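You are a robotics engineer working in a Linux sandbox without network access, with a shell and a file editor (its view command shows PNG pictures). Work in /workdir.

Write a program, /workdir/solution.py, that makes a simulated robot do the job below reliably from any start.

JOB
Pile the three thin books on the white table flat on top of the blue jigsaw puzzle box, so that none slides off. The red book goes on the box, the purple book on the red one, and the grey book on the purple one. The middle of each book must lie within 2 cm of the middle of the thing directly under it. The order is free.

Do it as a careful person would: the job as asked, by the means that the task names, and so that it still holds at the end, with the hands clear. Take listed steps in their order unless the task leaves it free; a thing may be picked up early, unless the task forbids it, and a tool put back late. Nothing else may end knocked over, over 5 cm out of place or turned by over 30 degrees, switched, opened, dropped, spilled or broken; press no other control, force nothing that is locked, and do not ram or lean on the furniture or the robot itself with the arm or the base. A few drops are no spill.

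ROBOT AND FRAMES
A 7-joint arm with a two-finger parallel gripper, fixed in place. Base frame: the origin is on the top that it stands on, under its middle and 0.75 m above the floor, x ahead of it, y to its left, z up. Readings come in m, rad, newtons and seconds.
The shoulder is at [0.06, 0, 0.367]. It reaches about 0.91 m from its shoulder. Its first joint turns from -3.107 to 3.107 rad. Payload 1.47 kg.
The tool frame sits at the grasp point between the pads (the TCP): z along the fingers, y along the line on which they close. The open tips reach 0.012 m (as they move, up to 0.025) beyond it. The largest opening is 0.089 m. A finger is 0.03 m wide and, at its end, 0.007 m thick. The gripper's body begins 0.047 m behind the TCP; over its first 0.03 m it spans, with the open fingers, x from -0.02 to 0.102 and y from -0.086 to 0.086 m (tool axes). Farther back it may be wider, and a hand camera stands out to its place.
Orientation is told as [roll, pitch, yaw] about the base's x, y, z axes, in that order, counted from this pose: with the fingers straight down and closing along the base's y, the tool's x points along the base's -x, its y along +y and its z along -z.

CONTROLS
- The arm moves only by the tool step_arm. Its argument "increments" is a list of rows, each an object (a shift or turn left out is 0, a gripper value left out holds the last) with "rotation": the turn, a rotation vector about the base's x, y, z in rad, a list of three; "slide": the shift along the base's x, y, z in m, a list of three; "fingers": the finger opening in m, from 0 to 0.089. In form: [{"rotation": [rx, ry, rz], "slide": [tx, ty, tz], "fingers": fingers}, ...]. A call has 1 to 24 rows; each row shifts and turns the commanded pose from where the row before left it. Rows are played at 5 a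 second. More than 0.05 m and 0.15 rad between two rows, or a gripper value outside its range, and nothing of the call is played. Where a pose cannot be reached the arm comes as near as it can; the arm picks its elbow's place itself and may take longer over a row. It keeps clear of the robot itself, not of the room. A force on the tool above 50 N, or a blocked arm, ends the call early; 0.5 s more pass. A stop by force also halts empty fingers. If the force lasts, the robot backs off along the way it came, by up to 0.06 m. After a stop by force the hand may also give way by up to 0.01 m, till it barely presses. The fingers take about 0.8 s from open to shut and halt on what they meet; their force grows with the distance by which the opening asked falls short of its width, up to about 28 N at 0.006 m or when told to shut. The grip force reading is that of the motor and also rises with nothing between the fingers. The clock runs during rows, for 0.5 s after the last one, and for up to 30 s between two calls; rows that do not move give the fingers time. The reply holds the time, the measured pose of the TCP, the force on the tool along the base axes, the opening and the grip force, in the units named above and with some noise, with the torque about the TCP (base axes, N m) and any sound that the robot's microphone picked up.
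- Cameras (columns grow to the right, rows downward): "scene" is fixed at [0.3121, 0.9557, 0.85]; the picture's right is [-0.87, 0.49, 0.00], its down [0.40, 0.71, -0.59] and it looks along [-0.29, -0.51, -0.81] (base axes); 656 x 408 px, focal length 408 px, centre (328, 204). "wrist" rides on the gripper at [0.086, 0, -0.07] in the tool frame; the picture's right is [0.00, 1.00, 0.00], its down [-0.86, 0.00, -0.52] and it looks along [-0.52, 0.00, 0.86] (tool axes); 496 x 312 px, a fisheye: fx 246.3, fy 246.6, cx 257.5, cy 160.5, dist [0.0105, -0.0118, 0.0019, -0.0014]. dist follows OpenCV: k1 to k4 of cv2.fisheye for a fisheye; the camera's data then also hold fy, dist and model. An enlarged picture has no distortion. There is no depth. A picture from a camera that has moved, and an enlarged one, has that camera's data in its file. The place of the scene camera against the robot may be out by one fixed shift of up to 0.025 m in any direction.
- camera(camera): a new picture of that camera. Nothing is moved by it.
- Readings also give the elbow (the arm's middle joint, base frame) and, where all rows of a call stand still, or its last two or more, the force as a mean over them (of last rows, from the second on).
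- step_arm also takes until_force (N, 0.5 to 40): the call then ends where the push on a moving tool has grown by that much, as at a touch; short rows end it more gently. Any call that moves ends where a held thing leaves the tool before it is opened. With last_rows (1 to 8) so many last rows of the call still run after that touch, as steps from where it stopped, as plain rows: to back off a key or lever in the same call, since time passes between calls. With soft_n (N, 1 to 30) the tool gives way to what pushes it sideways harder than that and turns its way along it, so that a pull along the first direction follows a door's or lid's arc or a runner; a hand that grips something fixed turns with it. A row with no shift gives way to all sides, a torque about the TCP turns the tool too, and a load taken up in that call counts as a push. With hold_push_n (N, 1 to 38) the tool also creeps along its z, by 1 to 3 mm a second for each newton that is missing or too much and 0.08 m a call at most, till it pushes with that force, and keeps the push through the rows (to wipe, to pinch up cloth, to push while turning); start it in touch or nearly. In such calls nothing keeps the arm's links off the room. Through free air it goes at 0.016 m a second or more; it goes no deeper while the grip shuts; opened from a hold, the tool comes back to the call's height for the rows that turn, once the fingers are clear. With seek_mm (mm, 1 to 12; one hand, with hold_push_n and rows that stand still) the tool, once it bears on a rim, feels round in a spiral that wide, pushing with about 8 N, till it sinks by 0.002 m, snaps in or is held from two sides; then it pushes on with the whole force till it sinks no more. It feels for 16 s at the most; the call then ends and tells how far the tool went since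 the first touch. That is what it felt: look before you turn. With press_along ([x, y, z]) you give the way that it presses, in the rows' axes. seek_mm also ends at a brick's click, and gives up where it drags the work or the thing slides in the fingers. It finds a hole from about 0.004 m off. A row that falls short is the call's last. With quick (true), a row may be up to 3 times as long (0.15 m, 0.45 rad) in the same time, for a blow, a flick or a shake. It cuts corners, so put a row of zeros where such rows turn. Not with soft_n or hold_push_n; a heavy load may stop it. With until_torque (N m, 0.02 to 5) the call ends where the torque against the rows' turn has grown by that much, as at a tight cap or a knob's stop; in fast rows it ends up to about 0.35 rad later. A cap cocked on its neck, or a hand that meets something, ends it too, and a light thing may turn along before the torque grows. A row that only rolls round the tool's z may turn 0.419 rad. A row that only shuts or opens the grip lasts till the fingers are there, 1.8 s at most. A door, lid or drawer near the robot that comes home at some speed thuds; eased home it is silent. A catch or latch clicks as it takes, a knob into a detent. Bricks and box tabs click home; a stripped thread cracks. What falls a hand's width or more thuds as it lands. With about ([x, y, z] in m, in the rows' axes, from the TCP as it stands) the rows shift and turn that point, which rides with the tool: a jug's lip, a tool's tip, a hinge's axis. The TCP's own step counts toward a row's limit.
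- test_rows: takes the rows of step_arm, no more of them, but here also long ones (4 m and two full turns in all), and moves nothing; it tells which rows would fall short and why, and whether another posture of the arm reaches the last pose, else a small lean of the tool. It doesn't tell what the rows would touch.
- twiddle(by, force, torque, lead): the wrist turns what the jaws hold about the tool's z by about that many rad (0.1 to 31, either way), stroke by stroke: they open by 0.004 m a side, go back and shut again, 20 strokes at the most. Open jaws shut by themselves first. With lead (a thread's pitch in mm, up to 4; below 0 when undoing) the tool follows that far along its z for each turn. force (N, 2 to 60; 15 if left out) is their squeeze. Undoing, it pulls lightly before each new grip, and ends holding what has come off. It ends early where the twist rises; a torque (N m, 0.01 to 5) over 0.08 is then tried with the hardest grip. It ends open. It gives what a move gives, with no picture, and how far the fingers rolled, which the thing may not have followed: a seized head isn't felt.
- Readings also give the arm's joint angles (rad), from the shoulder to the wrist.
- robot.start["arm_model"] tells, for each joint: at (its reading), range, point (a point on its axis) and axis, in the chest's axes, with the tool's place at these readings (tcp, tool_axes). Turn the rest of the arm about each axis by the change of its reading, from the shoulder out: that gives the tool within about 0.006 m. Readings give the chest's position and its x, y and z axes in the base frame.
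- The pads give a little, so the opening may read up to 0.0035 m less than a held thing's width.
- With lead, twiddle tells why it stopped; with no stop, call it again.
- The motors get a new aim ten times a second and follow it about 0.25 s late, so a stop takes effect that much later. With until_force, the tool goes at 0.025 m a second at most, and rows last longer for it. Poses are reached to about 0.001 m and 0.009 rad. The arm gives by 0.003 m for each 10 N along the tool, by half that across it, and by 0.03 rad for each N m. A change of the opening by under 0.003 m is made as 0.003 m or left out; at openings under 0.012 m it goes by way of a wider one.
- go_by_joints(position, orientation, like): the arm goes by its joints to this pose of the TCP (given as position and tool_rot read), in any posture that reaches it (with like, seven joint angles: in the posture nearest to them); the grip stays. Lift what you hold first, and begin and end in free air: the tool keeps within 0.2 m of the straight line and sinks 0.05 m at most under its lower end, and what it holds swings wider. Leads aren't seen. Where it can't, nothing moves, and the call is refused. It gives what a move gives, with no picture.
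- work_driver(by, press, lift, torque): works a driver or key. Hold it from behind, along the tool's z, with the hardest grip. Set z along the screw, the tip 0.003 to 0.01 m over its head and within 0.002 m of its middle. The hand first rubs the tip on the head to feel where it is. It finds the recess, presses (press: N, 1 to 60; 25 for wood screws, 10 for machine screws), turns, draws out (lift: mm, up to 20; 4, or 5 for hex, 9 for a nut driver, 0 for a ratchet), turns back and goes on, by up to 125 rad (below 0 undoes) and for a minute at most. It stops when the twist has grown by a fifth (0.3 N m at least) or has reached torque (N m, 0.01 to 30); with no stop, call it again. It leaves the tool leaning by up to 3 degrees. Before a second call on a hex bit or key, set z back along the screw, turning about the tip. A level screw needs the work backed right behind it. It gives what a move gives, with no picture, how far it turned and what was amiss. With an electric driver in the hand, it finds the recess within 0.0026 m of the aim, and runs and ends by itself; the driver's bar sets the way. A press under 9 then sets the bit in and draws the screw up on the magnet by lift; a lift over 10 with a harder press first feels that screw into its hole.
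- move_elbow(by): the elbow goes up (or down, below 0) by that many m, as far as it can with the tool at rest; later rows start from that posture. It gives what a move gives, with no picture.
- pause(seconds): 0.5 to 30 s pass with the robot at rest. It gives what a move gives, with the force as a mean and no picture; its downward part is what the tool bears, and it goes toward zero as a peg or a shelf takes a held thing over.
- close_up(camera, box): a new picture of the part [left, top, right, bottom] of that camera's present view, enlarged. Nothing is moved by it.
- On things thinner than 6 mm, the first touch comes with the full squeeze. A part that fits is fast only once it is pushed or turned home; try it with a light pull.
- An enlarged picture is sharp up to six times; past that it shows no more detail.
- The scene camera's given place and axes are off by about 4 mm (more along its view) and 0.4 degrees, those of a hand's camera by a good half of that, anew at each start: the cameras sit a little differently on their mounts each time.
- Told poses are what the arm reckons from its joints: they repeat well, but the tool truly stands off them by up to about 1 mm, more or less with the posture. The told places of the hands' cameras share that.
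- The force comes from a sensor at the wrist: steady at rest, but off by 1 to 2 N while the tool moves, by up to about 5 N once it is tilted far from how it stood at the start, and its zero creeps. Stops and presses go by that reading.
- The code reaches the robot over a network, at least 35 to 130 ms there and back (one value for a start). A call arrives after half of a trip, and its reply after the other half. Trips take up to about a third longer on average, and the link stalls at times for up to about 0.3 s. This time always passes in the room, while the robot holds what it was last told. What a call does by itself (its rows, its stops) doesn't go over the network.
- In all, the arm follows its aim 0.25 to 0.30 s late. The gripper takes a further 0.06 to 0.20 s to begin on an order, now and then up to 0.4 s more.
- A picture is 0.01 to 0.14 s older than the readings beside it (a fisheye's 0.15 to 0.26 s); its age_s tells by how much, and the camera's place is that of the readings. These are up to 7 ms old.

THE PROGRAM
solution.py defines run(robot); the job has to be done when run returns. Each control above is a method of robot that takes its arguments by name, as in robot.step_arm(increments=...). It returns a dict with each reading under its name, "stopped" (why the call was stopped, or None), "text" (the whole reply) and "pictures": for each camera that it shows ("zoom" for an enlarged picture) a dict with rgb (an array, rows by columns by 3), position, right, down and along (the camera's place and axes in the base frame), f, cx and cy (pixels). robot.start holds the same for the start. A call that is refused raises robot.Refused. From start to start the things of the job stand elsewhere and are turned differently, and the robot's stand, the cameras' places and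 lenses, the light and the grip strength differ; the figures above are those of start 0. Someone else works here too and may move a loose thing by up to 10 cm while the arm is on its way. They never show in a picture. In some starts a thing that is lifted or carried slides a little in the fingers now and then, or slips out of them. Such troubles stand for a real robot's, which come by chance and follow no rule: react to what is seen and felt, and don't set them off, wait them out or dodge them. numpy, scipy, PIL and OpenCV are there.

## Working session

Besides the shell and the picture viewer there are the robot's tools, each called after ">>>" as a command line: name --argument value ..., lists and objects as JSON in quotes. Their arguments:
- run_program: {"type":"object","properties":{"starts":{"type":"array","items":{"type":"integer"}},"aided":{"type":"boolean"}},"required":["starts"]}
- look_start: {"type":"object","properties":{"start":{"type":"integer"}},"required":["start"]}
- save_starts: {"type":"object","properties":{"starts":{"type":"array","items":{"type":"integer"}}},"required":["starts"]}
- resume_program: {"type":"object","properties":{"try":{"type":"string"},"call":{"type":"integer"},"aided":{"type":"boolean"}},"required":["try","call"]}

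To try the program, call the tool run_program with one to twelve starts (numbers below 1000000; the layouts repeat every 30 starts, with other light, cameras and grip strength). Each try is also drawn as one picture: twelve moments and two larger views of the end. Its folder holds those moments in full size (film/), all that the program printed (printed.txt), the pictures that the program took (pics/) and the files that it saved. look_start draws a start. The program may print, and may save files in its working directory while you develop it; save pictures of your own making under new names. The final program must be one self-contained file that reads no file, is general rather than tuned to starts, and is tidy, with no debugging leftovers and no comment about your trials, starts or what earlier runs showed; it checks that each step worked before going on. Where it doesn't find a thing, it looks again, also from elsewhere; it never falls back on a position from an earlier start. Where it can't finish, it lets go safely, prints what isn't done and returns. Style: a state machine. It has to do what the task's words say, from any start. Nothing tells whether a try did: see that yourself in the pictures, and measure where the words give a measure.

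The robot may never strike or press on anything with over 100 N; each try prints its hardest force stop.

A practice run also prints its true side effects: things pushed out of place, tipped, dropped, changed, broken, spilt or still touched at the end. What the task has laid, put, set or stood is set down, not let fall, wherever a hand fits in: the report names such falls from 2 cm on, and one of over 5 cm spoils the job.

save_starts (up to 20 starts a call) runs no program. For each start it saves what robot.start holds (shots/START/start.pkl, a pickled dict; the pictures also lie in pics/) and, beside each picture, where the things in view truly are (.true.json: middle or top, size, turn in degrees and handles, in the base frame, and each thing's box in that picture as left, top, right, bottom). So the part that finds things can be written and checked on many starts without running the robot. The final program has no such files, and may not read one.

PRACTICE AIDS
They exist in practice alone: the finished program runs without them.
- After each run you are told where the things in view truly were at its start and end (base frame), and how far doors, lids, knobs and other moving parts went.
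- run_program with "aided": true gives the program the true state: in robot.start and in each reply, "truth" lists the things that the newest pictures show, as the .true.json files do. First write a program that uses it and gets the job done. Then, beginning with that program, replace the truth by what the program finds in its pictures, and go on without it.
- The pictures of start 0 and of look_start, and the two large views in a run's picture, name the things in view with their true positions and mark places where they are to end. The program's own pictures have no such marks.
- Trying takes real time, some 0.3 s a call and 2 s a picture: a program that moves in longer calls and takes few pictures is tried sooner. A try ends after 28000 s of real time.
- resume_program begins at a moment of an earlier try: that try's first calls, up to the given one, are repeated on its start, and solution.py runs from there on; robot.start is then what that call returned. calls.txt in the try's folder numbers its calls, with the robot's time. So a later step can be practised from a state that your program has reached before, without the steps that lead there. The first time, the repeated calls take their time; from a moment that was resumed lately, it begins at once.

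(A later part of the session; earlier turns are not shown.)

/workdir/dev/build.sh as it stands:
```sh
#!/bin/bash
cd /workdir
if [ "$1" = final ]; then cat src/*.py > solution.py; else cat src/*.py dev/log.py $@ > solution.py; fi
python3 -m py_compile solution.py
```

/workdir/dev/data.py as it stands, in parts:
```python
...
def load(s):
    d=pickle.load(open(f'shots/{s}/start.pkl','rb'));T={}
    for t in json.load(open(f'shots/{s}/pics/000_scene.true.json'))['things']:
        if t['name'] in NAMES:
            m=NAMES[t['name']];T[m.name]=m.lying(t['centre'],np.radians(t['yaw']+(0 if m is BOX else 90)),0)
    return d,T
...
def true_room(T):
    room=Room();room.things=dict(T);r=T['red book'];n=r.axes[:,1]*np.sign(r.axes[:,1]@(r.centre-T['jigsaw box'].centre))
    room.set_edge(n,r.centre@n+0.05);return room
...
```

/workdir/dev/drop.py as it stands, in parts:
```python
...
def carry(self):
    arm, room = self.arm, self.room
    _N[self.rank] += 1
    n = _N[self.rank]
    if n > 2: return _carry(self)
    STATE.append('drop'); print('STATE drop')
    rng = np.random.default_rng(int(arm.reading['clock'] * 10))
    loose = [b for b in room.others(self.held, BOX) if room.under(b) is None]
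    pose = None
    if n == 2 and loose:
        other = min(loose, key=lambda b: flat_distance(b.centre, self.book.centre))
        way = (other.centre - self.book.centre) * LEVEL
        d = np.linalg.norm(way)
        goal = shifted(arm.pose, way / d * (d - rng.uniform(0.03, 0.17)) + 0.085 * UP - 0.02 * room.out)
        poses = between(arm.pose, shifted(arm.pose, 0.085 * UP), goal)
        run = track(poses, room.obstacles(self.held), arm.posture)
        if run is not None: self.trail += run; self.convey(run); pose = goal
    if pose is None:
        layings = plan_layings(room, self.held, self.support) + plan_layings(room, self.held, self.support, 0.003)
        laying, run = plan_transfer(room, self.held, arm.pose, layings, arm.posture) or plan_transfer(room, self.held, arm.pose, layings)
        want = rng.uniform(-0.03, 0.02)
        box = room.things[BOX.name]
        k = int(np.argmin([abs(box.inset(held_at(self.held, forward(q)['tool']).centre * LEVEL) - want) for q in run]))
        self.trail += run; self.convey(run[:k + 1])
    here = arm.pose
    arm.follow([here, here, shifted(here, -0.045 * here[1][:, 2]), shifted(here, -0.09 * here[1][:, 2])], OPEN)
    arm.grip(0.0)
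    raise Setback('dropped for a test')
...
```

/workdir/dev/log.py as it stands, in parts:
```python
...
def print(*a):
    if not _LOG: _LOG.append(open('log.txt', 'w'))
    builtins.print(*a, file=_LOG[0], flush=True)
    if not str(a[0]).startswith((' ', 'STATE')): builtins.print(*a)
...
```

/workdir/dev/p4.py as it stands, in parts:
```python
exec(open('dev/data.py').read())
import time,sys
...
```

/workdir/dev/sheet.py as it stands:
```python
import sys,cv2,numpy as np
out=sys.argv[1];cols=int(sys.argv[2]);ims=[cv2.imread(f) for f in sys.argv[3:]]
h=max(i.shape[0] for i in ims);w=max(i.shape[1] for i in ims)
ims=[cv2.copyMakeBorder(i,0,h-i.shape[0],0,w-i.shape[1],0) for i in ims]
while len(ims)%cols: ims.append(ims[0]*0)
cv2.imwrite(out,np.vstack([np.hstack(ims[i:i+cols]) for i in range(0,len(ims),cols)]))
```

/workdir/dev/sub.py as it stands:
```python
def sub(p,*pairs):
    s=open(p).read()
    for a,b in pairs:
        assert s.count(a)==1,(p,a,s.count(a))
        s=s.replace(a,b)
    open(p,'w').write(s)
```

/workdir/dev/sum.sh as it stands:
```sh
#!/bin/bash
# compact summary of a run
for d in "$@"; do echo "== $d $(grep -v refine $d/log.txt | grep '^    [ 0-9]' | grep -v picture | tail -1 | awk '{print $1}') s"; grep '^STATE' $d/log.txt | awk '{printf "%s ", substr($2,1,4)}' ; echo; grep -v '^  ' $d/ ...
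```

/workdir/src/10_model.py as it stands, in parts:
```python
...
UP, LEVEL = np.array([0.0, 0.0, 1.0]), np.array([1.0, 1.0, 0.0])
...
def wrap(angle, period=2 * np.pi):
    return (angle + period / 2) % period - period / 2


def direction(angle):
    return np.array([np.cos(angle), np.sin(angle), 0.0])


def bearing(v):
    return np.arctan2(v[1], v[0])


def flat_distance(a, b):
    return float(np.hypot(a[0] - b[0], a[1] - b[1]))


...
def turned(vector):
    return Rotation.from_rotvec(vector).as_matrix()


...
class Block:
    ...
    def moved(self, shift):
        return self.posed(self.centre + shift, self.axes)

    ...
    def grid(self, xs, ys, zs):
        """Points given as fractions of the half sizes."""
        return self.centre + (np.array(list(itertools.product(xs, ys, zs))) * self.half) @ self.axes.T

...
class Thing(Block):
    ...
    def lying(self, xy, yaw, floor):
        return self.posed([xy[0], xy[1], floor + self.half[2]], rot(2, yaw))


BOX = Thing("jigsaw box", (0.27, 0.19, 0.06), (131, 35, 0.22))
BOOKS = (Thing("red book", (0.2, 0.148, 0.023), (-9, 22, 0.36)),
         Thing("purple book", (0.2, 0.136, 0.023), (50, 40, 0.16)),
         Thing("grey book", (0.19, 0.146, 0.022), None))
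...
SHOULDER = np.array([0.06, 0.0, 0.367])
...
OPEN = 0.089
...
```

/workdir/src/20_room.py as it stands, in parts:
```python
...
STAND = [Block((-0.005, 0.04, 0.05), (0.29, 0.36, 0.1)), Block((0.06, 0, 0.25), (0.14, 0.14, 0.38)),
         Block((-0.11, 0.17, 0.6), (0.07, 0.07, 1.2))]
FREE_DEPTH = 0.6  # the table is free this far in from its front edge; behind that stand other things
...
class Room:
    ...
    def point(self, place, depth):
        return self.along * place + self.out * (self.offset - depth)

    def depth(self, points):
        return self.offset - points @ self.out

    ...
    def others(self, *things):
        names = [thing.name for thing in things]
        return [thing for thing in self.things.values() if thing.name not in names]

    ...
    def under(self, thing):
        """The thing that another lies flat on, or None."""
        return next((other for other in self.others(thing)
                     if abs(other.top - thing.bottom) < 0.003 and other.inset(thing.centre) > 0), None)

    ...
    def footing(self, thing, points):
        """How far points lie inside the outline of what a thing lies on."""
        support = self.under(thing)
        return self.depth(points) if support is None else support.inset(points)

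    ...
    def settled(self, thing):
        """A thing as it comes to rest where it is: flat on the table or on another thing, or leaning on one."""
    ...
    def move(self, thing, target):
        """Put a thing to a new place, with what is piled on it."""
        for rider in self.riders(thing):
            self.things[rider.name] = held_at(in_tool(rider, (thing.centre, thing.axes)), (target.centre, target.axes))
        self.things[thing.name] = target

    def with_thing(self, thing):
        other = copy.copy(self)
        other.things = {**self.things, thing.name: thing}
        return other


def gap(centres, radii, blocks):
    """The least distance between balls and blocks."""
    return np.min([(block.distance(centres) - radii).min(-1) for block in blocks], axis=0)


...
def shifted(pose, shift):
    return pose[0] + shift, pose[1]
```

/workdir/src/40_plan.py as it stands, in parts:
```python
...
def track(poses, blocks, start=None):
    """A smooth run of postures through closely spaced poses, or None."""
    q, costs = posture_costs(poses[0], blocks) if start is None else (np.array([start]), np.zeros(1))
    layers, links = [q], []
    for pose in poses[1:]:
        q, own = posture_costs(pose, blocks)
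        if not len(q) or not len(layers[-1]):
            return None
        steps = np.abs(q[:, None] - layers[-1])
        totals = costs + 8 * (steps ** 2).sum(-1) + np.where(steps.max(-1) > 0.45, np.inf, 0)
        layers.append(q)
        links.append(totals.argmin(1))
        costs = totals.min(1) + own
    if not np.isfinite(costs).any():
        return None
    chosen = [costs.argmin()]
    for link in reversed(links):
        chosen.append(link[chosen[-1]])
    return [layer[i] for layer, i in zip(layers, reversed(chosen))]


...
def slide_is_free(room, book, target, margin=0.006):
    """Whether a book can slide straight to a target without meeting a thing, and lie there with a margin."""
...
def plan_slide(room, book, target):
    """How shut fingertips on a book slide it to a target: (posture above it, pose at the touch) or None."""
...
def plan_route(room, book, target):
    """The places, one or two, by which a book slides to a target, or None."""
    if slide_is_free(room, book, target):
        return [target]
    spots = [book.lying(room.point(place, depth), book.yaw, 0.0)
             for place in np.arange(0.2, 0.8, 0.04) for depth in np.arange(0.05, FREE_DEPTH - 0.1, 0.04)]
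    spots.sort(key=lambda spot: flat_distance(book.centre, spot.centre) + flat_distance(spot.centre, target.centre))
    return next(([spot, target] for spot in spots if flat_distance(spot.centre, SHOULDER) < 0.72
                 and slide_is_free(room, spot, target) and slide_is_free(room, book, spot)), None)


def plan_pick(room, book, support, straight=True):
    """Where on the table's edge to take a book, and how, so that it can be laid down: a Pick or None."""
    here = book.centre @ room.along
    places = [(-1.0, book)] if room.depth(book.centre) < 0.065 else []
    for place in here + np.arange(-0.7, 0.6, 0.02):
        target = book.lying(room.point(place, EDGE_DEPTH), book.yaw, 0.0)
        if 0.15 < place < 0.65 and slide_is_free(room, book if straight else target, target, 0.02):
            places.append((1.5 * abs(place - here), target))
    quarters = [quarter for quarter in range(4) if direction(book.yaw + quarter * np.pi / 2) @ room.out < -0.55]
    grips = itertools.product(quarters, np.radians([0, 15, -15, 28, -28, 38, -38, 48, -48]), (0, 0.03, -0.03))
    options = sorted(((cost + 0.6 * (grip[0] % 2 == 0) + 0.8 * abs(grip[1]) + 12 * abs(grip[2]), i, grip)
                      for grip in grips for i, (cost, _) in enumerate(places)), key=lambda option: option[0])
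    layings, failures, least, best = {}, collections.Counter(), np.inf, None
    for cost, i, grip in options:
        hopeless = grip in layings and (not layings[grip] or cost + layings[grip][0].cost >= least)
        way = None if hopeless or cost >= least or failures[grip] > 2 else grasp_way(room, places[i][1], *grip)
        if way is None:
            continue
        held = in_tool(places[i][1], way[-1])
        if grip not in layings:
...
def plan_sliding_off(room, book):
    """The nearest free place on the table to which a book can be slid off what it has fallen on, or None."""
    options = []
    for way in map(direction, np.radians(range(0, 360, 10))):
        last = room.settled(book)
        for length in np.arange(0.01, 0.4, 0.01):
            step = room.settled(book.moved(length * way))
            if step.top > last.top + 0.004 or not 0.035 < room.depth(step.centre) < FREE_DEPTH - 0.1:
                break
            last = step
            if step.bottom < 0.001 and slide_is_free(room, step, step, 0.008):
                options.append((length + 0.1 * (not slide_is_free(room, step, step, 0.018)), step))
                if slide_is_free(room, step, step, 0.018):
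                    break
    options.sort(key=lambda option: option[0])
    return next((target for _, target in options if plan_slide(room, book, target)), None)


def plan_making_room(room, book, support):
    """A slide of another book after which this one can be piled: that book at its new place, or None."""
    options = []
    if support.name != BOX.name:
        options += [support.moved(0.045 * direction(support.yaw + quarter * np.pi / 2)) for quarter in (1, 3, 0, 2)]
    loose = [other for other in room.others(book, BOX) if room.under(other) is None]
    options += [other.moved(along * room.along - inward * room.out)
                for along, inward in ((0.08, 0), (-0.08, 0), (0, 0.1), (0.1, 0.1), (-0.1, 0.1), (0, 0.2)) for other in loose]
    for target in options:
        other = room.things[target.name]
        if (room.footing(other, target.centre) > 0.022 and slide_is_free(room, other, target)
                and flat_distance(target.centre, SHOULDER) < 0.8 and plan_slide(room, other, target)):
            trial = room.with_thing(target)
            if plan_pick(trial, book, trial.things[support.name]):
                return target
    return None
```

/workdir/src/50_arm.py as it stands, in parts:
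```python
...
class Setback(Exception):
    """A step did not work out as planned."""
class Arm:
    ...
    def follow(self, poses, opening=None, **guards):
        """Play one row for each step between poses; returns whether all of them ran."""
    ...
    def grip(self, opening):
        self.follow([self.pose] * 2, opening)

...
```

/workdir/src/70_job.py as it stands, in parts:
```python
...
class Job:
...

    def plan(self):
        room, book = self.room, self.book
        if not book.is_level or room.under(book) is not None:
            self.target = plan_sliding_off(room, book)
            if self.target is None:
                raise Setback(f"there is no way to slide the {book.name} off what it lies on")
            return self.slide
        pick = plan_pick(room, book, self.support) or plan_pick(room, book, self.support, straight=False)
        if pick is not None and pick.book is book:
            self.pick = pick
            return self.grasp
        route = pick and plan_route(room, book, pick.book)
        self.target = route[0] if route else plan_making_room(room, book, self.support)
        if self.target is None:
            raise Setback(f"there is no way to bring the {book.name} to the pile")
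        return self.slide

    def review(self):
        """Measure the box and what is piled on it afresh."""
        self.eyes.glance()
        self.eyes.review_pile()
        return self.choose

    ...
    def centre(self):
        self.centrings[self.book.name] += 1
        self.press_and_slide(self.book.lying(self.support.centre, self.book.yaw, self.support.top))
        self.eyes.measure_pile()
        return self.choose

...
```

```bash
cd /workdir; dev/sum.sh runs/016_* | grep -v 'no way' | cut -c1-250; for s in 25 26 27; do grep 'END sear\|END slide\|END loca' runs/016_start$s/log.txt | cut -c1-210 | head -14; done; python3 dev/sheet.py dev/a.png 3 $(for s in 25 26 27; do ls runs/016_start$s/film/* | tail -1; done)
```

```text
== runs/016_start25 347.3 s
surv loca plan slid loca plan gras lift drop reco put_ reco revi loca plan gras lift drop reco sear revi loca plan slid loca plan slid loca plan slid loca plan reco revi loca plan reco revi loca plan reco revi loca plan reco revi loca plan reco revi 
carry: dropped for a test
carry: dropped for a test
Not done: the red book does not lie on the jigsaw box; the purple book does not lie on the red book; the grey book does not lie on the purple book.
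== runs/016_start26 323.1 s
surv loca plan slid loca plan gras lift drop reco put_ reco revi loca plan slid loca plan gras lift drop reco sear revi loca plan slid loca plan reco revi loca plan reco revi loca plan reco revi loca plan reco revi loca plan reco revi loca plan reco 
carry: dropped for a test
carry: dropped for a test
Not done: the red book does not lie on the jigsaw box; the purple book does not lie on the red book; the grey book does not lie on the purple book.
== runs/016_start27 309.7 s
surv loca plan slid loca plan gras reco revi loca plan slid loca plan gras lift drop reco put_ reco revi loca plan gras lift drop reco sear revi loca plan reco revi loca plan reco revi loca plan reco revi loca plan reco revi loca plan reco revi loca 
grasp: something has been moved
carry: dropped for a test
carry: dropped for a test
Not done: the red book does not lie on the jigsaw box; the purple book does not lie on the red book; the grey book does not lie on the purple book.
  END locate cpu 0.3 red[0.503 0.205 0.012] 45 err[ 1  0 -1] pur[0.327 0.028 0.012] 45 err[ 2  0 -1] jig[0.263 0.375 0.03 ] 67 err[ 0 -1  0] gre[0.683 0.385 0.011] 45 err[ 1 -1  0]
  END slide cpu 0.2 red[0.504 0.171 0.012] 45 err[  2 -34   1] pur[0.327 0.028 0.012] 45 err[ 2  0 -1] jig[0.263 0.375 0.03 ] 67 err[ 0 -1  0] gre[0.683 0.385 0.011] 45 err[ 1 -1  0]
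  END locate cpu 0.3 red[0.506 0.174 0.012] 56 err[ 0 -1 -1] pur[0.327 0.028 0.012] 45 err[ 2  0 -1] jig[0.263 0.375 0.03 ] 67 err[ 0 -1  0] gre[0.683 0.385 0.011] 45 err[ 1 -1  0]
  END locate cpu 0.3 red[0.54  0.202 0.012] 50 err[ 1  0 -1] pur[0.327 0.028 0.012] 45 err[ 2  0 -1] jig[0.262 0.376 0.03 ] 67 err[ 0 -1  0] gre[0.683 0.385 0.011] 45 err[ 1 -1  0]
  END search cpu 2.3 red[0.572 0.321 0.029] 64 err[0 0 0] pur[0.327 0.028 0.012] 45 err[ 2  0 -1] jig[0.262 0.376 0.03 ] 67 err[ 0 -1  0] gre[0.683 0.385 0.011] 45 err[ 1 -1  0]
  END locate cpu 0.3 red[0.573 0.321 0.029] 63 err[1 0 0] pur[0.327 0.028 0.012] 45 err[ 2  0 -1] jig[0.262 0.376 0.03 ] 67 err[ 0 -1  0] gre[0.683 0.385 0.011] 45 err[ 1 -1  0]
  END slide cpu 0.1 red[0.489 0.251 0.012] 63 err[-83 -70 -18] pur[0.327 0.028 0.012] 45 err[ 2  0 -1] jig[0.262 0.376 0.03 ] 67 err[ 0 -1  0] gre[0.683 0.385 0.011] 45 err[ 1 -1  0]
  END locate cpu 0.3 red[0.502 0.263 0.012] 63 err[ 0  0 -1] pur[0.327 0.028 0.012] 45 err[ 2  0 -1] jig[0.262 0.376 0.03 ] 67 err[ 0 -1  0] gre[0.683 0.385 0.011] 45 err[ 0 -1  0]
  END slide cpu 0.5 red[0.502 0.263 0.012] 63 err[ 0  0 -1] pur[ 0.267 -0.029  0.012] 45 err[ 1  0 -1] jig[0.262 0.376 0.03 ] 67 err[ 0 -1  0] gre[0.683 0.385 0.011] 45 err[ 0 -1  0]
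  END locate cpu 0.3 red[0.502 0.263 0.012] 63 err[ 0  0 -1] pur[ 0.267 -0.029  0.012] 45 err[ 1  0 -1] jig[0.262 0.376 0.03 ] 67 err[ 0 -1  0] gre[0.683 0.385 0.011] 45 err[ 0 -1  0]
  END slide cpu 0.2 red[0.506 0.17  0.012] 63 err[  4 -93   1] pur[ 0.267 -0.029  0.012] 45 err[ 1  0 -1] jig[0.262 0.376 0.03 ] 67 err[ 0 -1  0] gre[0.683 0.385 0.011] 45 err[ 0 -1  0]
  END locate cpu 0.3 red[0.508 0.172 0.012] 68 err[ 0  0 -1] pur[ 0.267 -0.029  0.012] 45 err[ 1  0 -1] jig[0.262 0.376 0.03 ] 67 err[ 0 -1  0] gre[0.683 0.385 0.011] 45 err[ 0 -1  0]
  END locate cpu 0.3 red[0.508 0.172 0.012] 68 err[ 0  0 -1] pur[ 0.267 -0.029  0.012] 45 err[ 1  0 -1] jig[0.262 0.376 0.03 ] 67 err[ 0 -1  0] gre[0.683 0.385 0.011] 45 err[ 0 -1  0]
  END locate cpu 0.3 red[0.507 0.171 0.012] 68 err[-1 -1 -1] pur[ 0.267 -0.029  0.012] 45 err[ 1  0 -1] jig[0.262 0.376 0.03 ] 67 err[ 0 -1  0] gre[0.683 0.385 0.011] 45 err[ 0 -1  0]
  END locate cpu 0.3 red[0.467 0.171 0.012] 45 err[ 0  1 -1] pur[ 0.291 -0.006  0.012] 45 err[ 1  1 -1] jig[0.309 0.387 0.03 ] -80 err[-1  1  0] gre[0.647 0.351 0.011] 45 err[0 1 0]
  END slide cpu 0.2 red[0.484 0.157 0.012] 45 err[ 17 -13   1] pur[ 0.291 -0.006  0.012] 45 err[ 1  1 -1] jig[0.309 0.387 0.03 ] -80 err[-1  1  0] gre[0.647 0.351 0.011] 45 err[0 1 0]
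  END locate cpu 0.3 red[0.484 0.156 0.012] 46 err[ 0 -1 -1] pur[ 0.291 -0.006  0.012] 45 err[ 1  1 -1] jig[0.309 0.387 0.03 ] -80 err[-1  1  0] gre[0.647 0.351 0.011] 45 err[0 1 0]
  END locate cpu 0.3 red[0.481 0.184 0.012] 40 err[ 0  1 -1] pur[ 0.291 -0.006  0.012] 45 err[ 1  1 -1] jig[0.31  0.386 0.03 ] -81 err[0 0 0] gre[0.647 0.351 0.011] 45 err[0 1 0]
  END slide cpu 0.2 red[0.498 0.171 0.012] 40 err[ 17 -12   1] pur[ 0.291 -0.006  0.012] 45 err[ 1  1 -1] jig[0.31  0.386 0.03 ] -81 err[0 0 0] gre[0.647 0.351 0.011] 45 err[0 1 0]
  END locate cpu 0.3 red[0.499 0.172 0.012] 40 err[ 1  1 -1] pur[ 0.291 -0.006  0.012] 45 err[ 1  1 -1] jig[0.31  0.386 0.03 ] -81 err[0 0 0] gre[0.647 0.351 0.011] 45 err[0 1 0]
  END search cpu 2.7 red[0.586 0.336 0.034] 42 err[ 0  1 -1] pur[ 0.291 -0.006  0.012] 45 err[ 1  1 -1] jig[0.31  0.386 0.03 ] -81 err[0 0 0] gre[0.647 0.351 0.011] 45 err[0 1 0]
  END locate cpu 0.3 red[0.586 0.336 0.034] 42 err[ 0  1 -1] pur[ 0.291 -0.006  0.012] 45 err[ 1  1 -1] jig[0.309 0.386 0.03 ] -80 err[-1  0  0] gre[0.647 0.351 0.011] 45 err[0 1 0]
  END slide cpu 0.1 red[0.557 0.502 0.012] 42 err[-29 167 -22] pur[ 0.291 -0.006  0.012] 45 err[ 1  1 -1] jig[0.309 0.386 0.03 ] -80 err[-1  0  0] gre[0.647 0.351 0.011] 45 err[0 1 0]
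  END locate cpu 0.3 red[0.564 0.484 0.012] 46 err[ 1  1 -1] pur[ 0.291 -0.006  0.012] 45 err[ 1  1 -1] jig[0.309 0.386 0.03 ] -80 err[-1  0  0] gre[0.647 0.351 0.011] 45 err[0 1 0]
  END locate cpu 0.3 red[0.563 0.482 0.012] 46 err[ 0 -1 -1] pur[ 0.291 -0.006  0.012] 45 err[ 1  1 -1] jig[0.309 0.386 0.03 ] -80 err[-1  0  0] gre[0.647 0.351 0.011] 45 err[0 1 0]
  END locate cpu 0.3 red[0.564 0.483 0.012] 46 err[ 1  0 -1] pur[ 0.291 -0.006  0.012] 45 err[ 1  1 -1] jig[0.31  0.386 0.03 ] -80 err[0 0 0] gre[0.647 0.351 0.011] 45 err[0 1 0]
  END locate cpu 0.3 red[0.564 0.483 0.012] 47 err[ 1  0 -1] pur[ 0.291 -0.006  0.012] 45 err[ 1  1 -1] jig[0.31  0.386 0.03 ] -80 err[0 0 0] gre[0.647 0.351 0.011] 45 err[0 1 0]
  END locate cpu 0.3 red[0.563 0.483 0.012] 46 err[ 0  0 -1] pur[ 0.291 -0.006  0.012] 45 err[ 1  1 -1] jig[0.31  0.386 0.03 ] -80 err[0 0 0] gre[0.647 0.351 0.011] 45 err[0 1 0]
  END locate cpu 0.3 red[0.502 0.205 0.012] 45 err[ 0  0 -1] pur[0.325 0.029 0.012] 45 err[ 0  1 -1] jig[0.326 0.589 0.03 ] -78 err[-1  0  0] gre[0.681 0.385 0.011] 45 err[-1 -1  0]
  END slide cpu 0.2 red[0.503 0.173 0.012] 45 err[  1 -32   1] pur[0.325 0.029 0.012] 45 err[ 0  1 -1] jig[0.326 0.589 0.03 ] -78 err[-1  0  0] gre[0.681 0.385 0.011] 45 err[-1 -1  0]
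  END locate cpu 0.3 red[0.504 0.174 0.012] 56 err[-1 -2 -1] pur[0.325 0.029 0.012] 45 err[ 0  1 -1] jig[0.326 0.589 0.03 ] -78 err[-1  0  0] gre[0.681 0.385 0.011] 45 err[-1 -1  0]
  END locate cpu 0.3 red[0.472 0.225 0.012] 56 err[ 0  0 -1] pur[0.325 0.029 0.012] 45 err[ 0  1 -1] jig[0.326 0.589 0.03 ] -79 err[-1  0  0] gre[0.681 0.385 0.011] 45 err[-1 -1  0]
  END slide cpu 0.2 red[0.515 0.182 0.012] 56 err[ 43 -43  -1] pur[0.325 0.029 0.012] 45 err[ 0  1 -1] jig[0.326 0.589 0.03 ] -79 err[-1  0  0] gre[0.681 0.385 0.011] 45 err[-1 -1  0]
  END locate cpu 0.3 red[0.515 0.182 0.012] 55 err[-1 -1 -1] pur[0.325 0.029 0.012] 45 err[ 0  1 -1] jig[0.326 0.589 0.03 ] -79 err[-1  0  0] gre[0.681 0.385 0.011] 45 err[-1 -1  0]
  END locate cpu 0.3 red[0.549 0.212 0.012] 45 err[ 0  1 -1] pur[0.325 0.029 0.012] 45 err[ 0  1 -1] jig[0.326 0.591 0.03 ] -78 err[-1  0  0] gre[0.681 0.385 0.011] 45 err[-1 -1  0]
  END search cpu 2.2 red[0.613 0.266 0.028] 33 err[ 0 -1  0] pur[0.325 0.029 0.012] 45 err[ 0  1 -1] jig[0.326 0.591 0.03 ] -78 err[-1  0  0] gre[0.681 0.385 0.011] 45 err[-2  0  0]
  END locate cpu 0.3 red[0.613 0.267 0.028] 34 err[0 0 0] pur[0.325 0.029 0.012] 45 err[ 0  1 -1] jig[0.326 0.591 0.03 ] -78 err[-1  0  0] gre[0.681 0.385 0.011] 45 err[-2  0  0]
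  END locate cpu 0.3 red[0.614 0.268 0.028] 34 err[1 1 0] pur[0.325 0.029 0.012] 45 err[ 0  1 -1] jig[0.326 0.591 0.03 ] -79 err[-1  0  0] gre[0.681 0.385 0.011] 45 err[-2  0  0]
  END locate cpu 0.3 red[0.614 0.268 0.028] 34 err[1 1 0] pur[0.325 0.029 0.012] 45 err[ 0  1 -1] jig[0.326 0.591 0.03 ] -79 err[-1  0  0] gre[0.681 0.385 0.011] 45 err[-2  0  0]
  END locate cpu 0.3 red[0.613 0.267 0.028] 34 err[0 0 0] pur[0.325 0.029 0.012] 45 err[ 0  1 -1] jig[0.326 0.591 0.03 ] -78 err[-1  0  0] gre[0.681 0.385 0.011] 45 err[-2  0  0]
  END locate cpu 0.3 red[0.614 0.268 0.028] 33 err[1 1 0] pur[0.325 0.029 0.012] 45 err[ 0  1 -1] jig[0.326 0.591 0.03 ] -79 err[-1  0  0] gre[0.681 0.385 0.011] 45 err[-2  0  0]
  END locate cpu 0.3 red[0.614 0.268 0.028] 34 err[1 1 0] pur[0.325 0.029 0.012] 45 err[ 0  1 -1] jig[0.326 0.591 0.03 ] -78 err[-1  0  0] gre[0.681 0.385 0.011] 45 err[-2  0  0]
```

View /workdir/dev/a.png

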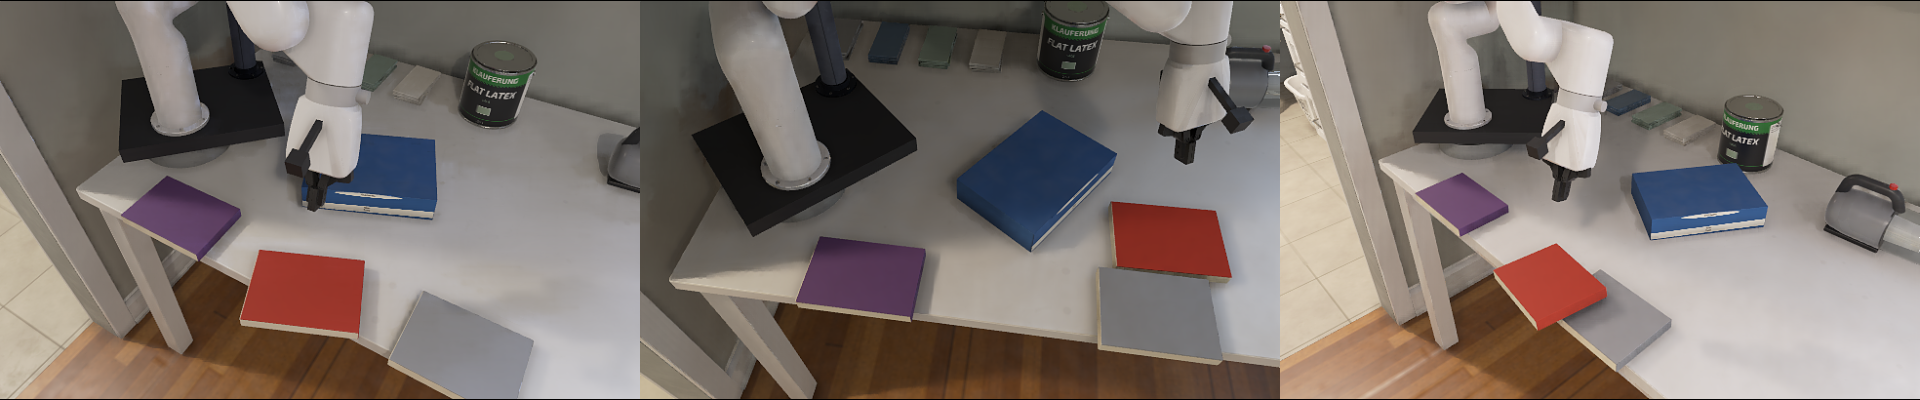

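```bash
cd /workdir; grep -A12 -m1 'STATE slide' runs/016_start25/log.txt | cut -c1-200; cat > dev/p5.py <<'EOF'
# random drops: play the planner until it has a pick.  p5.py a b seed
exec(open('dev/data.py').read())
import time,sys
def case(s,seed):
    rng=np.random.default_rng(seed*100+s)
    d,T=load(s);room=true_room(T);k=rng.integers(3);support=room.things[BOX.name]
    for m in BOOKS[:k]:
        support=room.things[m.name]=m.lying(support.centre,T[BOX.name].yaw+np.pi/2*(rng.random()<.3),support.top)
    book=room.things[BOOKS[k].name];p=min(book.centre@room.along,.5);origin=room.point(p,.03)
    for _ in range(300):
        f=rng.uniform(0.2,1);xy=origin*f+(1-f)*support.centre+rng.normal(0,.015,3)-.04*room.out
        t=room.settled(book.lying(xy,book.yaw+rng.uniform(-1.5,1.5)*(1.15-f),0))
        if room.under(t) is not support and room.depth(t.centre)>.02 and t.axes[2,2]>.8: break
    room.things[t.name]=t
    return room,t.name,support.name,origin
def play(room,name,sname,origin):
    row=''
    for step in range(7):
        book,support=room.things[name],room.things[sname]
        plan=plan_step(room,book,support)
        if plan is None: return row+' FAIL',False
        if isinstance(plan,Pick): return row+' pick',True
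        old=room.things[plan.name]
        if not plan_slide(room,old,plan): return row+' NOSLIDE',False
        row+=' %s%.2f'%(plan.name[:1],flat_distance(old.centre,plan.centre));room.move(old,plan)
    return row+' LOOP',False
def draw(room,name,text):
    im=np.full((400,400,3),255,np.uint8)
    px=lambda P:np.int32(np.c_[P@room.along*400+20,400-(room.depth(P)*400+60)])
    for b in STAND[:1]+room.others():
        cv2.polylines(im,[px(b.grid([-1,1],[-1,1],[-1])[[0,1,3,2]])],True,(0,0,255) if getattr(b,'name','')==name else (0,0,0))
    cv2.circle(im,tuple(map(int,px(SHOULDER[None])[0])),5,(255,0,0))
    cv2.line(im,(0,340),(400,340),(0,128,0));cv2.putText(im,text,(5,120),0,.6,(0,0,0));return im[100:]
if __name__=='__main__':
    cases=[tuple(map(int,a.split('/'))) for a in sys.argv[1:]] if '/' in sys.argv[1] else [(s,seed) for seed in map(int,sys.argv[3:]) for s in range(int(sys.argv[1]),int(sys.argv[2]))]
    for s,seed in cases:
        room,name,sname,origin=case(s,seed);t=room.things[name];t0=time.time()
        head='%d/%d %s tilt %2.0f skew %3.0f'%(s,seed,name[:3],np.degrees(np.arccos(min(1,t.axes[2,2]))),np.degrees(wrap(t.yaw-bearing(room.along),np.pi)))
        row,ok=play(room,name,sname,origin)
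        print(head,row,'%.0fs'%(time.time()-t0),flush=True)
        if not ok: cv2.imwrite('/tmp/fail_%d_%d.png'%(s,seed),draw(room,name,'%d/%d'%(s,seed)))
EOF
cat >> src/40_plan.py <<'EOF'


def plan_step(room, book, support):
    """What comes next on a book's way to the pile: a Pick, the new place of a book that is to be slid, or None."""
    if not book.is_level or room.under(book) is not None:
        return plan_sliding_off(room, book)
    pick = plan_pick(room, book, support) or plan_pick(room, book, support, straight=False)
    if pick is not None and pick.book is book:
        return pick
    route = pick and plan_route(room, book, pick.book)
    return route[0] if route else plan_making_room(room, book, support)
EOF
cat > /tmp/ed.py <<'EOF'
exec(open('dev/sub.py').read())
s=open('src/70_job.py').read()
a=s.index('    def plan(self)');b=s.index('    def review(self)')
s=s[:a]+'''    def plan(self):
        step = plan_step(self.room, self.book, self.support)
        if step is None:
            raise Setback(f"there is no way to bring the {self.book.name} to the pile")
        if isinstance(step, Pick):
            self.pick = step
            return self.grasp
        self.target = step
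        return self.slide

'''+s[b:]
open('src/70_job.py','w').write(s)
sub('src/40_plan.py',("not 0.035 < room.depth(step.centre) < FREE_DEPTH - 0.1:","not least < room.depth(step.centre) < FREE_DEPTH - 0.1:"),
("    options = []\n    for way in map(","    options, least = [], min(0.035, room.depth(book.centre))\n    for way in map("),
("return None\n\n\ndef plan_step","return None\n\n\ndef plan_step"))
EOF
python3 /tmp/ed.py; rm -f /tmp/fail_*; (OMP_NUM_THREADS=1 timeout 570 python3 dev/p5.py 0 15 0 1 2 > dev/o1.txt 2>&1 &  OMP_NUM_THREADS=1 timeout 570 python3 dev/p5.py 15 30 0 1 2 > dev/o2.txt 2>&1; wait); cat dev/o1.txt dev/o2.txt | grep -c pick; cat dev/o1.txt dev/o2.txt | grep -v pick
```

```text
STATE slide 0
     44.0 go_by_joints {'dq': 0.0} p[0.506, 0.216, 0.0988] r[0.0, 0.173, -2.733] F[0.1, 0.1, -0.8] M[0.0, -0.03, 0.01] w0.0887 g0 q[0.43, 0.43, 0.02, 2.3, -0.05, 0.24, 0.09] 
     45.6 step_arm {'n': 1} p[0.5058, 0.2158, 0.1] r[0.002, 0.175, -2.735] F[0.1, 0.1, -0.2] M[-0.02, 0.01, 0.0] w0.0000 g23 q[0.44, 0.43, 0.01, 2.3, -0.06, 0.24, 0.09] 
     49.2 step_arm {'until_force': 4, 'n': 15} p[0.5062, 0.2162, 0.0491] r[0.002, 0.175, -2.735] F[-0.4, -0.2, 0.1] M[0.04, -0.06, 0.02] w0.0000 g23 q[0.44, 0.58, 0.0, 2.27, -0.06, 0.12, 0.1] STOP sto
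      picture 16 scene [('red', [0.502, 0.205, 0.011], 90), ('jig', [0.263, 0.376, 0.03], 0), ('pur', [0.325, 0.028, 0.012], 90), ('gre', [0.682, 0.386, 0.011], 90)]
        refine gre span 0.006 -> [0.682 0.386 0.011] 45.1 score 0.93 moved 2
      picture 17 wrist [('red', [0.502, 0.205, 0.011], 90), ('jig', [0.263, 0.376, 0.03], 0), ('pur', [0.325, 0.028, 0.012], 90), ('gre', [0.682, 0.386, 0.011], 90)]
     51.4 step_arm {'hold_push_n': 13.0, 'n': 7} p[0.5114, 0.191, 0.0493] r[-0.003, 0.187, -2.731] F[0.6, 4.4, 11.6] M[0.07, 0.02, -0.02] w0.0000 g22 q[0.36, 0.57, 0.03, 2.3, -0.07, 0.09, 0.04] 
     52.3 step_arm {'hold_push_n': 13.0, 'n': 1} p[0.5078, 0.1828, 0.0494] r[-0.001, 0.187, -2.739] F[0.7, 1.3, 12.9] M[0.01, 0.04, 0.03] w0.0000 g22 q[0.35, 0.56, 0.03, 2.32, -0.07, 0.08, 0.04] 
     53.7 step_arm {'n': 4} p[0.5026, 0.181, 0.091] r[0.0, 0.173, -2.737] F[-0.2, 0.1, -0.1] M[-0.01, -0.03, -0.01] w0.0000 g23 q[0.33, 0.42, 0.04, 2.36, -0.06, 0.19, 0.03] 
  END slide cpu 0.2 red[0.504 0.171 0.012] 45 err[  2 -34   1] pur[0.327 0.028 0.012] 45 err[ 2  0 -1] jig[0.263 0.375 0.03 ] 67 err[ 0 -1  0] gre[0.683 0.385 0.011] 45 err[ 1 -1  0]
STATE locate 0
     55.9 go_by_joints {'dq': 0.07} p[0.4495, 0.1803, 0.2071] r[-0.002, 0.368, 2.983] F[-0.4, -0.5, -0.1] M[0.08, -0.07, 0.04] w0.0000 g23 q[0.51, -0.06, -0.06, 2.6, -0.62, 0.37, 1.17] 
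85
0/0 gre tilt 34 skew  32  g0.08 FAIL 5s
13/2 red tilt  0 skew  22  FAIL 1s
14/2 red tilt 29 skew  32  r0.11 FAIL 3s
23/0 red tilt  9 skew  27  r0.04 FAIL 1s
18/1 pur tilt 28 skew  18  p0.14 FAIL 6s
```

```bash
cd /workdir; cat > /tmp/ed.py <<'EOF'
exec(open('dev/sub.py').read())
sub('src/40_plan.py',
("@ room.out < -0.55]","@ room.out < -0.3]"),
('''    grips = itertools.product(quarters, np.radians([0, 15, -15, 28, -28, 38, -38, 48, -48]), (0, 0.03, -0.03))
    options = sorted(((cost + 0.6 * (grip[0] % 2 == 0) + 0.8 * abs(grip[1]) + 12 * abs(grip[2]), i, grip)
''','''    slants, offsets = np.radians([0, 15, -15, 28, -28, 38, -38, 48, -48]), (0, 0.03, -0.03, 0.048, -0.048)
    grips = itertools.product(quarters, slants, offsets)
    options = sorted(((cost + 0.6 * (grip[0] % 2 == 0) + 0.8 * abs(grip[1]) + (grip[2] / 0.038) ** 4, i, grip)
'''))
EOF
python3 /tmp/ed.py; OMP_NUM_THREADS=1 python3 dev/p5.py 0/0 13/2 14/2 23/0 18/1; python3 dev/sheet.py dev/a.png 5 /tmp/fail_*
```

```text
0/0 gre tilt 34 skew  32  g0.08 g0.14 pick 3s
13/2 red tilt  0 skew  22  r0.15 pick 1s
14/2 red tilt 29 skew  32  r0.11 r0.06 pick 3s
23/0 red tilt  9 skew  27  r0.04 r0.06 r0.10 pick 3s
18/1 pur tilt 28 skew  18  p0.14 FAIL 9s
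```

View /workdir/dev/a.png

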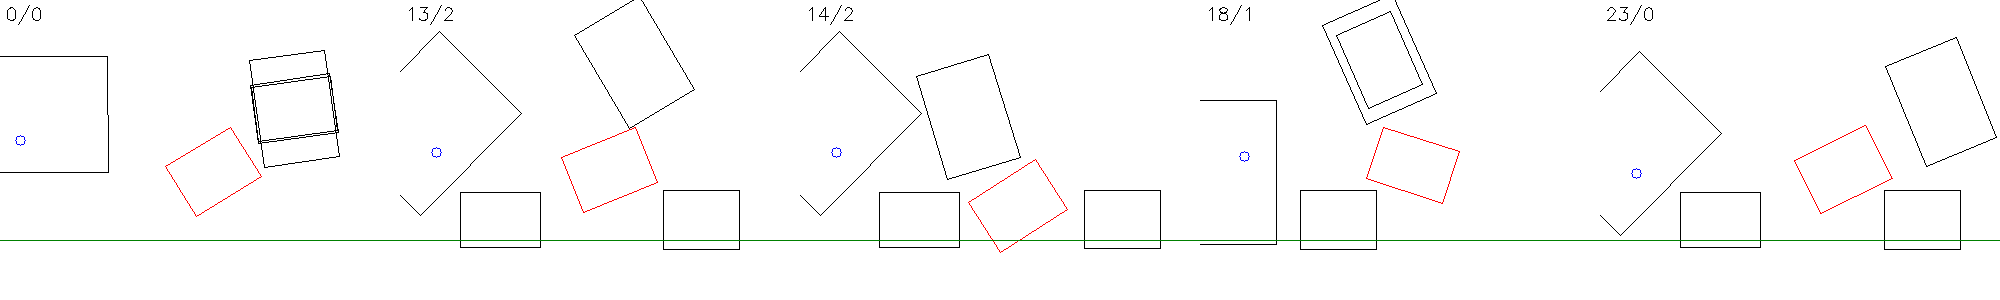

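```bash
cd /workdir; cat > /tmp/ed.py <<'EOF'
exec(open('dev/sub.py').read())
s=open('src/40_plan.py').read()
a=s.index('def plan_making_room')
s=s[:a]+'''def plan_approach(room, book, support):
    """A Pick of the book where it lies, or else the next place on its way to one, or None."""
    for straight in (True, False):
        pick = plan_pick(room, book, support, straight)
        if pick is not None:
            return pick if pick.book is book else plan_route(room, book, pick.book)
    return None


def plan_making_room(room, book, support):
    """A slide of another book that opens this one's way to the pile: that book at its new place, or None."""
    loose = [other for other in room.others(book, BOX) if room.under(other) is None]
    if loose and plan_approach(room.without(*loose), book, support):
        shifts = [along * room.along - inward * room.out for inward in (0, 0.1, 0.2)
                  for along in (0, 0.08, -0.08, 0.16, -0.16, 0.28, -0.28) if along or inward]
        targets = [other.moved(shift) for shift in sorted(shifts, key=np.linalg.norm) for other in loose]
    elif support.name != BOX.name:
        targets = [support.moved(0.045 * direction(support.yaw + quarter * np.pi / 2)) for quarter in (1, 3, 0, 2)]
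    else:
        return None
    for rest, target in itertools.product((room, room.without(*loose))[:1 + bool(loose)], targets):
        other = room.things[target.name]
        if (room.footing(other, target.centre) > 0.022 and slide_is_free(room, other, target)
                and flat_distance(target.centre, SHOULDER) < 0.8 and plan_slide(room, other, target)):
            trial = rest.with_thing(target)
            if plan_approach(trial, book, trial.things[support.name]):
                return target
    return None


def plan_step(room, book, support):
    """What comes next on a book's way to the pile: a Pick, the new place of a book that is to be slid, or None."""
    if not book.is_level or room.under(book) is not None:
        return plan_sliding_off(room, book)
    return plan_approach(room, book, support) or plan_making_room(room, book, support)

'''
open('src/40_plan.py','w').write(s)
sub('src/40_plan.py',
('''    """The places, one or two, by which a book slides to a target, or None."""
    if slide_is_free(room, book, target):
        return [target]
''','''    """Where a book slides first on its way to a target: there, or to a place from which that is free, or None."""
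    if slide_is_free(room, book, target):
        return target
'''),("return next(([spot, target] for spot","return next((spot for spot"))
sub('src/20_room.py',('''        other.things = {**self.things, thing.name: thing}
        return other
''','''        other.things = {**self.things, thing.name: thing}
        return other

    def without(self, *things):
        other = copy.copy(self)
        other.things = {thing.name: thing for thing in self.others(*things)}
        return other
'''))
EOF
python3 /tmp/ed.py; rm -f /tmp/fail_*; OMP_NUM_THREADS=1 python3 dev/p5.py 18/1;  (OMP_NUM_THREADS=1 timeout 540 python3 dev/p5.py 0 15 3 4 5 6 7 8 > dev/o1.txt 2>&1 &  OMP_NUM_THREADS=1 timeout 540 python3 dev/p5.py 15 30 3 4 5 6 7 8 > dev/o2.txt 2>&1; wait); cat dev/o1.txt dev/o2.txt | grep -c pick; cat dev/o1.txt dev/o2.txt | grep -v pick
```

```text
18/1 pur tilt 28 skew  18  p0.14 r0.05 p0.04 p0.14 pick 27s
179
25/8 pur tilt 20 skew  -7  FAIL 3s
```

```bash
cd /workdir; cat > /tmp/ed.py <<'EOF'
exec(open('dev/sub.py').read())
sub('dev/drop.py',("    arm.follow([here, here, shifted(here, -0.045 * here[1][:, 2]), shifted(here, -0.09 * here[1][:, 2])], OPEN)\n",
"""    f = here[1][:, 2]; side = np.cross(UP, f) * np.sign(here[1][2, 1])
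    dip = shifted(here, 0.02 * UP)[0], turned(0.35 * np.cross(UP, f)) @ here[1]
    arm.move(dip)
    arm.follow([dip, dip, dip, shifted(dip, -0.045 * f), shifted(dip, -0.09 * f), shifted(dip, -0.09 * f + 0.04 * UP)], OPEN)
"""),("rng.uniform(-0.03, 0.02)","rng.uniform(-0.06, -0.02)"))
EOF
python3 /tmp/ed.py; dev/build.sh dev/drop.py
```

```text
(no output)
```

View /tmp/fail_25_8.png

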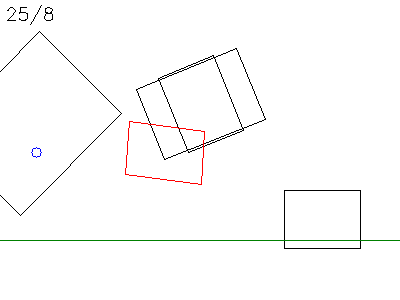

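>>> run_program --starts '[25,26,27,28]' --aided true

```text
start 25: the program ran to its end; ended at 407 s after 276 calls; force stops 0; side effects: none; picture: runs/017_start25/film.png
truly, at the start (base frame, m): book mountain roads middle [0.502, 0.205, 0.012], turned 135.0 degrees; box of jigsaw puzzle middle [0.263, 0.376, 0.03], turned 67.0 degrees; book garden stories middle [0.325, 0.028, 0.012], turned 135.0 degrees; book desert cooking middle [0.682, 0.386, 0.011], turned 135.0 degrees
truly, at the end (base frame, m): book mountain roads middle [0.52, 0.24, 0.023], turned 45.0 degrees; box of jigsaw puzzle middle [0.262, 0.377, 0.03], turned 67.0 degrees; book garden stories middle [0.325, 0.028, 0.012], turned 135.0 degrees; book desert cooking middle [0.678, 0.382, 0.011], turned 94.0 degrees
carry: dropped for a test
carry: dropped for a test
slide: the fingertips did not meet the red book
slide: the fingertips did not meet the red book
slide: the fingertips did not meet the red book
slide: the fingertips did not meet the red book
slide: the fingertips did not meet the red book
slide: the fingertips did not meet the red book
slide: the fingertips did not meet the red book
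slide: the fingertips did not meet the red book
slide: the fingertips did not meet the red book
slide: the fingertips did not meet the red book
slide: the fingertips did not meet the red book
slide: the fingertips did not meet the red book
slide: the fingertips did not meet the red book
Not done: the red book does not lie on the jigsaw box; the purple book does not lie on the red book; the grey book does not lie on the purple book.

start 26: the program ran to its end; ended at 1577 s after 1033 calls; force stops 0; side effects: book garden stories on the floor; book garden stories was dropped, not set down; picture: runs/017_start26/film.png
truly, at the start (base frame, m): book mountain roads middle [0.467, 0.17, 0.012], turned 135.0 degrees; box of jigsaw puzzle middle [0.31, 0.386, 0.03], turned -80.0 degrees; book garden stories middle [0.29, -0.007, 0.012], turned 135.0 degrees; book desert cooking middle [0.647, 0.35, 0.011], turned 135.0 degrees
truly, at the end (base frame, m): book mountain roads middle [0.314, 0.381, 0.071], turned 152.0 degrees; box of jigsaw puzzle middle [0.309, 0.387, 0.03], turned -80.0 degrees; book garden stories middle [0.556, 0.26, -0.738], turned -69.0 degrees; book desert cooking middle [0.647, 0.35, 0.011], turned 135.0 degrees; lid middle [0.056, 0.721, 0.159], turned 45.0 degrees; paint can middle [0.056, 0.721, 0.079], turned 45.0 degrees; hand vacuum power button middle [0.408, 0.936, 0.152], slid to -0.0 (shut 0.0, open 0.002); hand vacuum middle [0.46, 0.998, 0.076], turned -130.0 degrees
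truly, parts that move: hand vacuum power button slides from 0 (shut) to 2 (open) mm: -0 at the start, -0 to -0 on the way, -0 at the end
carry: dropped for a test
carry: dropped for a test
lay: something has been moved
carry: dropped for a test
carry: dropped for a test
search: the purple book is not to be seen
locate: the purple book is not to be seen
locate: the purple book is not to be seen
locate: the purple book is not to be seen
locate: the purple book is not to be seen
locate: the purple book is not to be seen
locate: the purple book is not to be seen
locate: the purple book is not to be seen
locate: the purple book is not to be seen
locate: the purple book is not to be seen
Not done: the purple book does not lie on the red book; the grey book does not lie on the purple book.

start 27: the program ran to its end; ended at 926 s after 577 calls; force stops 0; side effects: none; picture: runs/017_start27/film.png
truly, at the start (base frame, m): book mountain roads middle [0.502, 0.205, 0.012], turned 135.0 degrees; box of jigsaw puzzle middle [0.327, 0.589, 0.03], turned 102.0 degrees; book garden stories middle [0.325, 0.028, 0.012], turned 135.0 degrees; book desert cooking middle [0.682, 0.386, 0.011], turned 135.0 degrees
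truly, at the end (base frame, m): book mountain roads middle [0.33, 0.59, 0.071], turned 80.0 degrees; box of jigsaw puzzle middle [0.327, 0.595, 0.03], turned 103.0 degrees; book garden stories middle [0.325, 0.592, 0.094], turned 93.0 degrees; book desert cooking middle [0.32, 0.595, 0.117], turned 93.0 degrees; lid middle [0.092, 0.757, 0.159], turned 45.0 degrees; paint can middle [0.092, 0.757, 0.079], turned 45.0 degrees
truly, parts that move: hand vacuum power button slides from 0 (shut) to 2 (open) mm: -0 at the start, -0 to -0 on the way, -0 at the end
carry: dropped for a test
carry: dropped for a test
carry: dropped for a test
carry: dropped for a test
carry: dropped for a test
carry: dropped for a test
Done: the three books are piled on the box.

start 28: the program ran to its end; ended at 948 s after 627 calls; force stops 0; side effects: none; picture: runs/017_start28/film.png
truly, at the start (base frame, m): book mountain roads middle [0.502, 0.205, 0.012], turned 135.0 degrees; box of jigsaw puzzle middle [0.325, 0.642, 0.03], turned -115.0 degrees; book garden stories middle [0.325, 0.028, 0.012], turned 135.0 degrees; book desert cooking middle [0.682, 0.386, 0.011], turned 135.0 degrees
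truly, at the end (base frame, m): book mountain roads middle [0.322, 0.642, 0.071], turned -9.0 degrees; box of jigsaw puzzle middle [0.324, 0.645, 0.03], turned -116.0 degrees; book garden stories middle [0.323, 0.64, 0.094], turned -86.0 degrees; book desert cooking middle [0.315, 0.644, 0.117], turned -86.0 degrees; lid middle [0.092, 0.757, 0.159], turned 45.0 degrees; paint can middle [0.092, 0.757, 0.079], turned 45.0 degrees; hand vacuum power button middle [0.444, 0.972, 0.152], slid to -0.0 (shut 0.0, open 0.002)
truly, parts that move: hand vacuum power button slides from 0 (shut) to 2 (open) mm: -0 at the start, -0 to -0 on the way, -0 at the end
carry: dropped for a test
carry: dropped for a test
slide: the fingertips did not meet the red book
carry: dropped for a test
carry: dropped for a test
carry: dropped for a test
carry: dropped for a test
Done: the three books are piled on the box.
```

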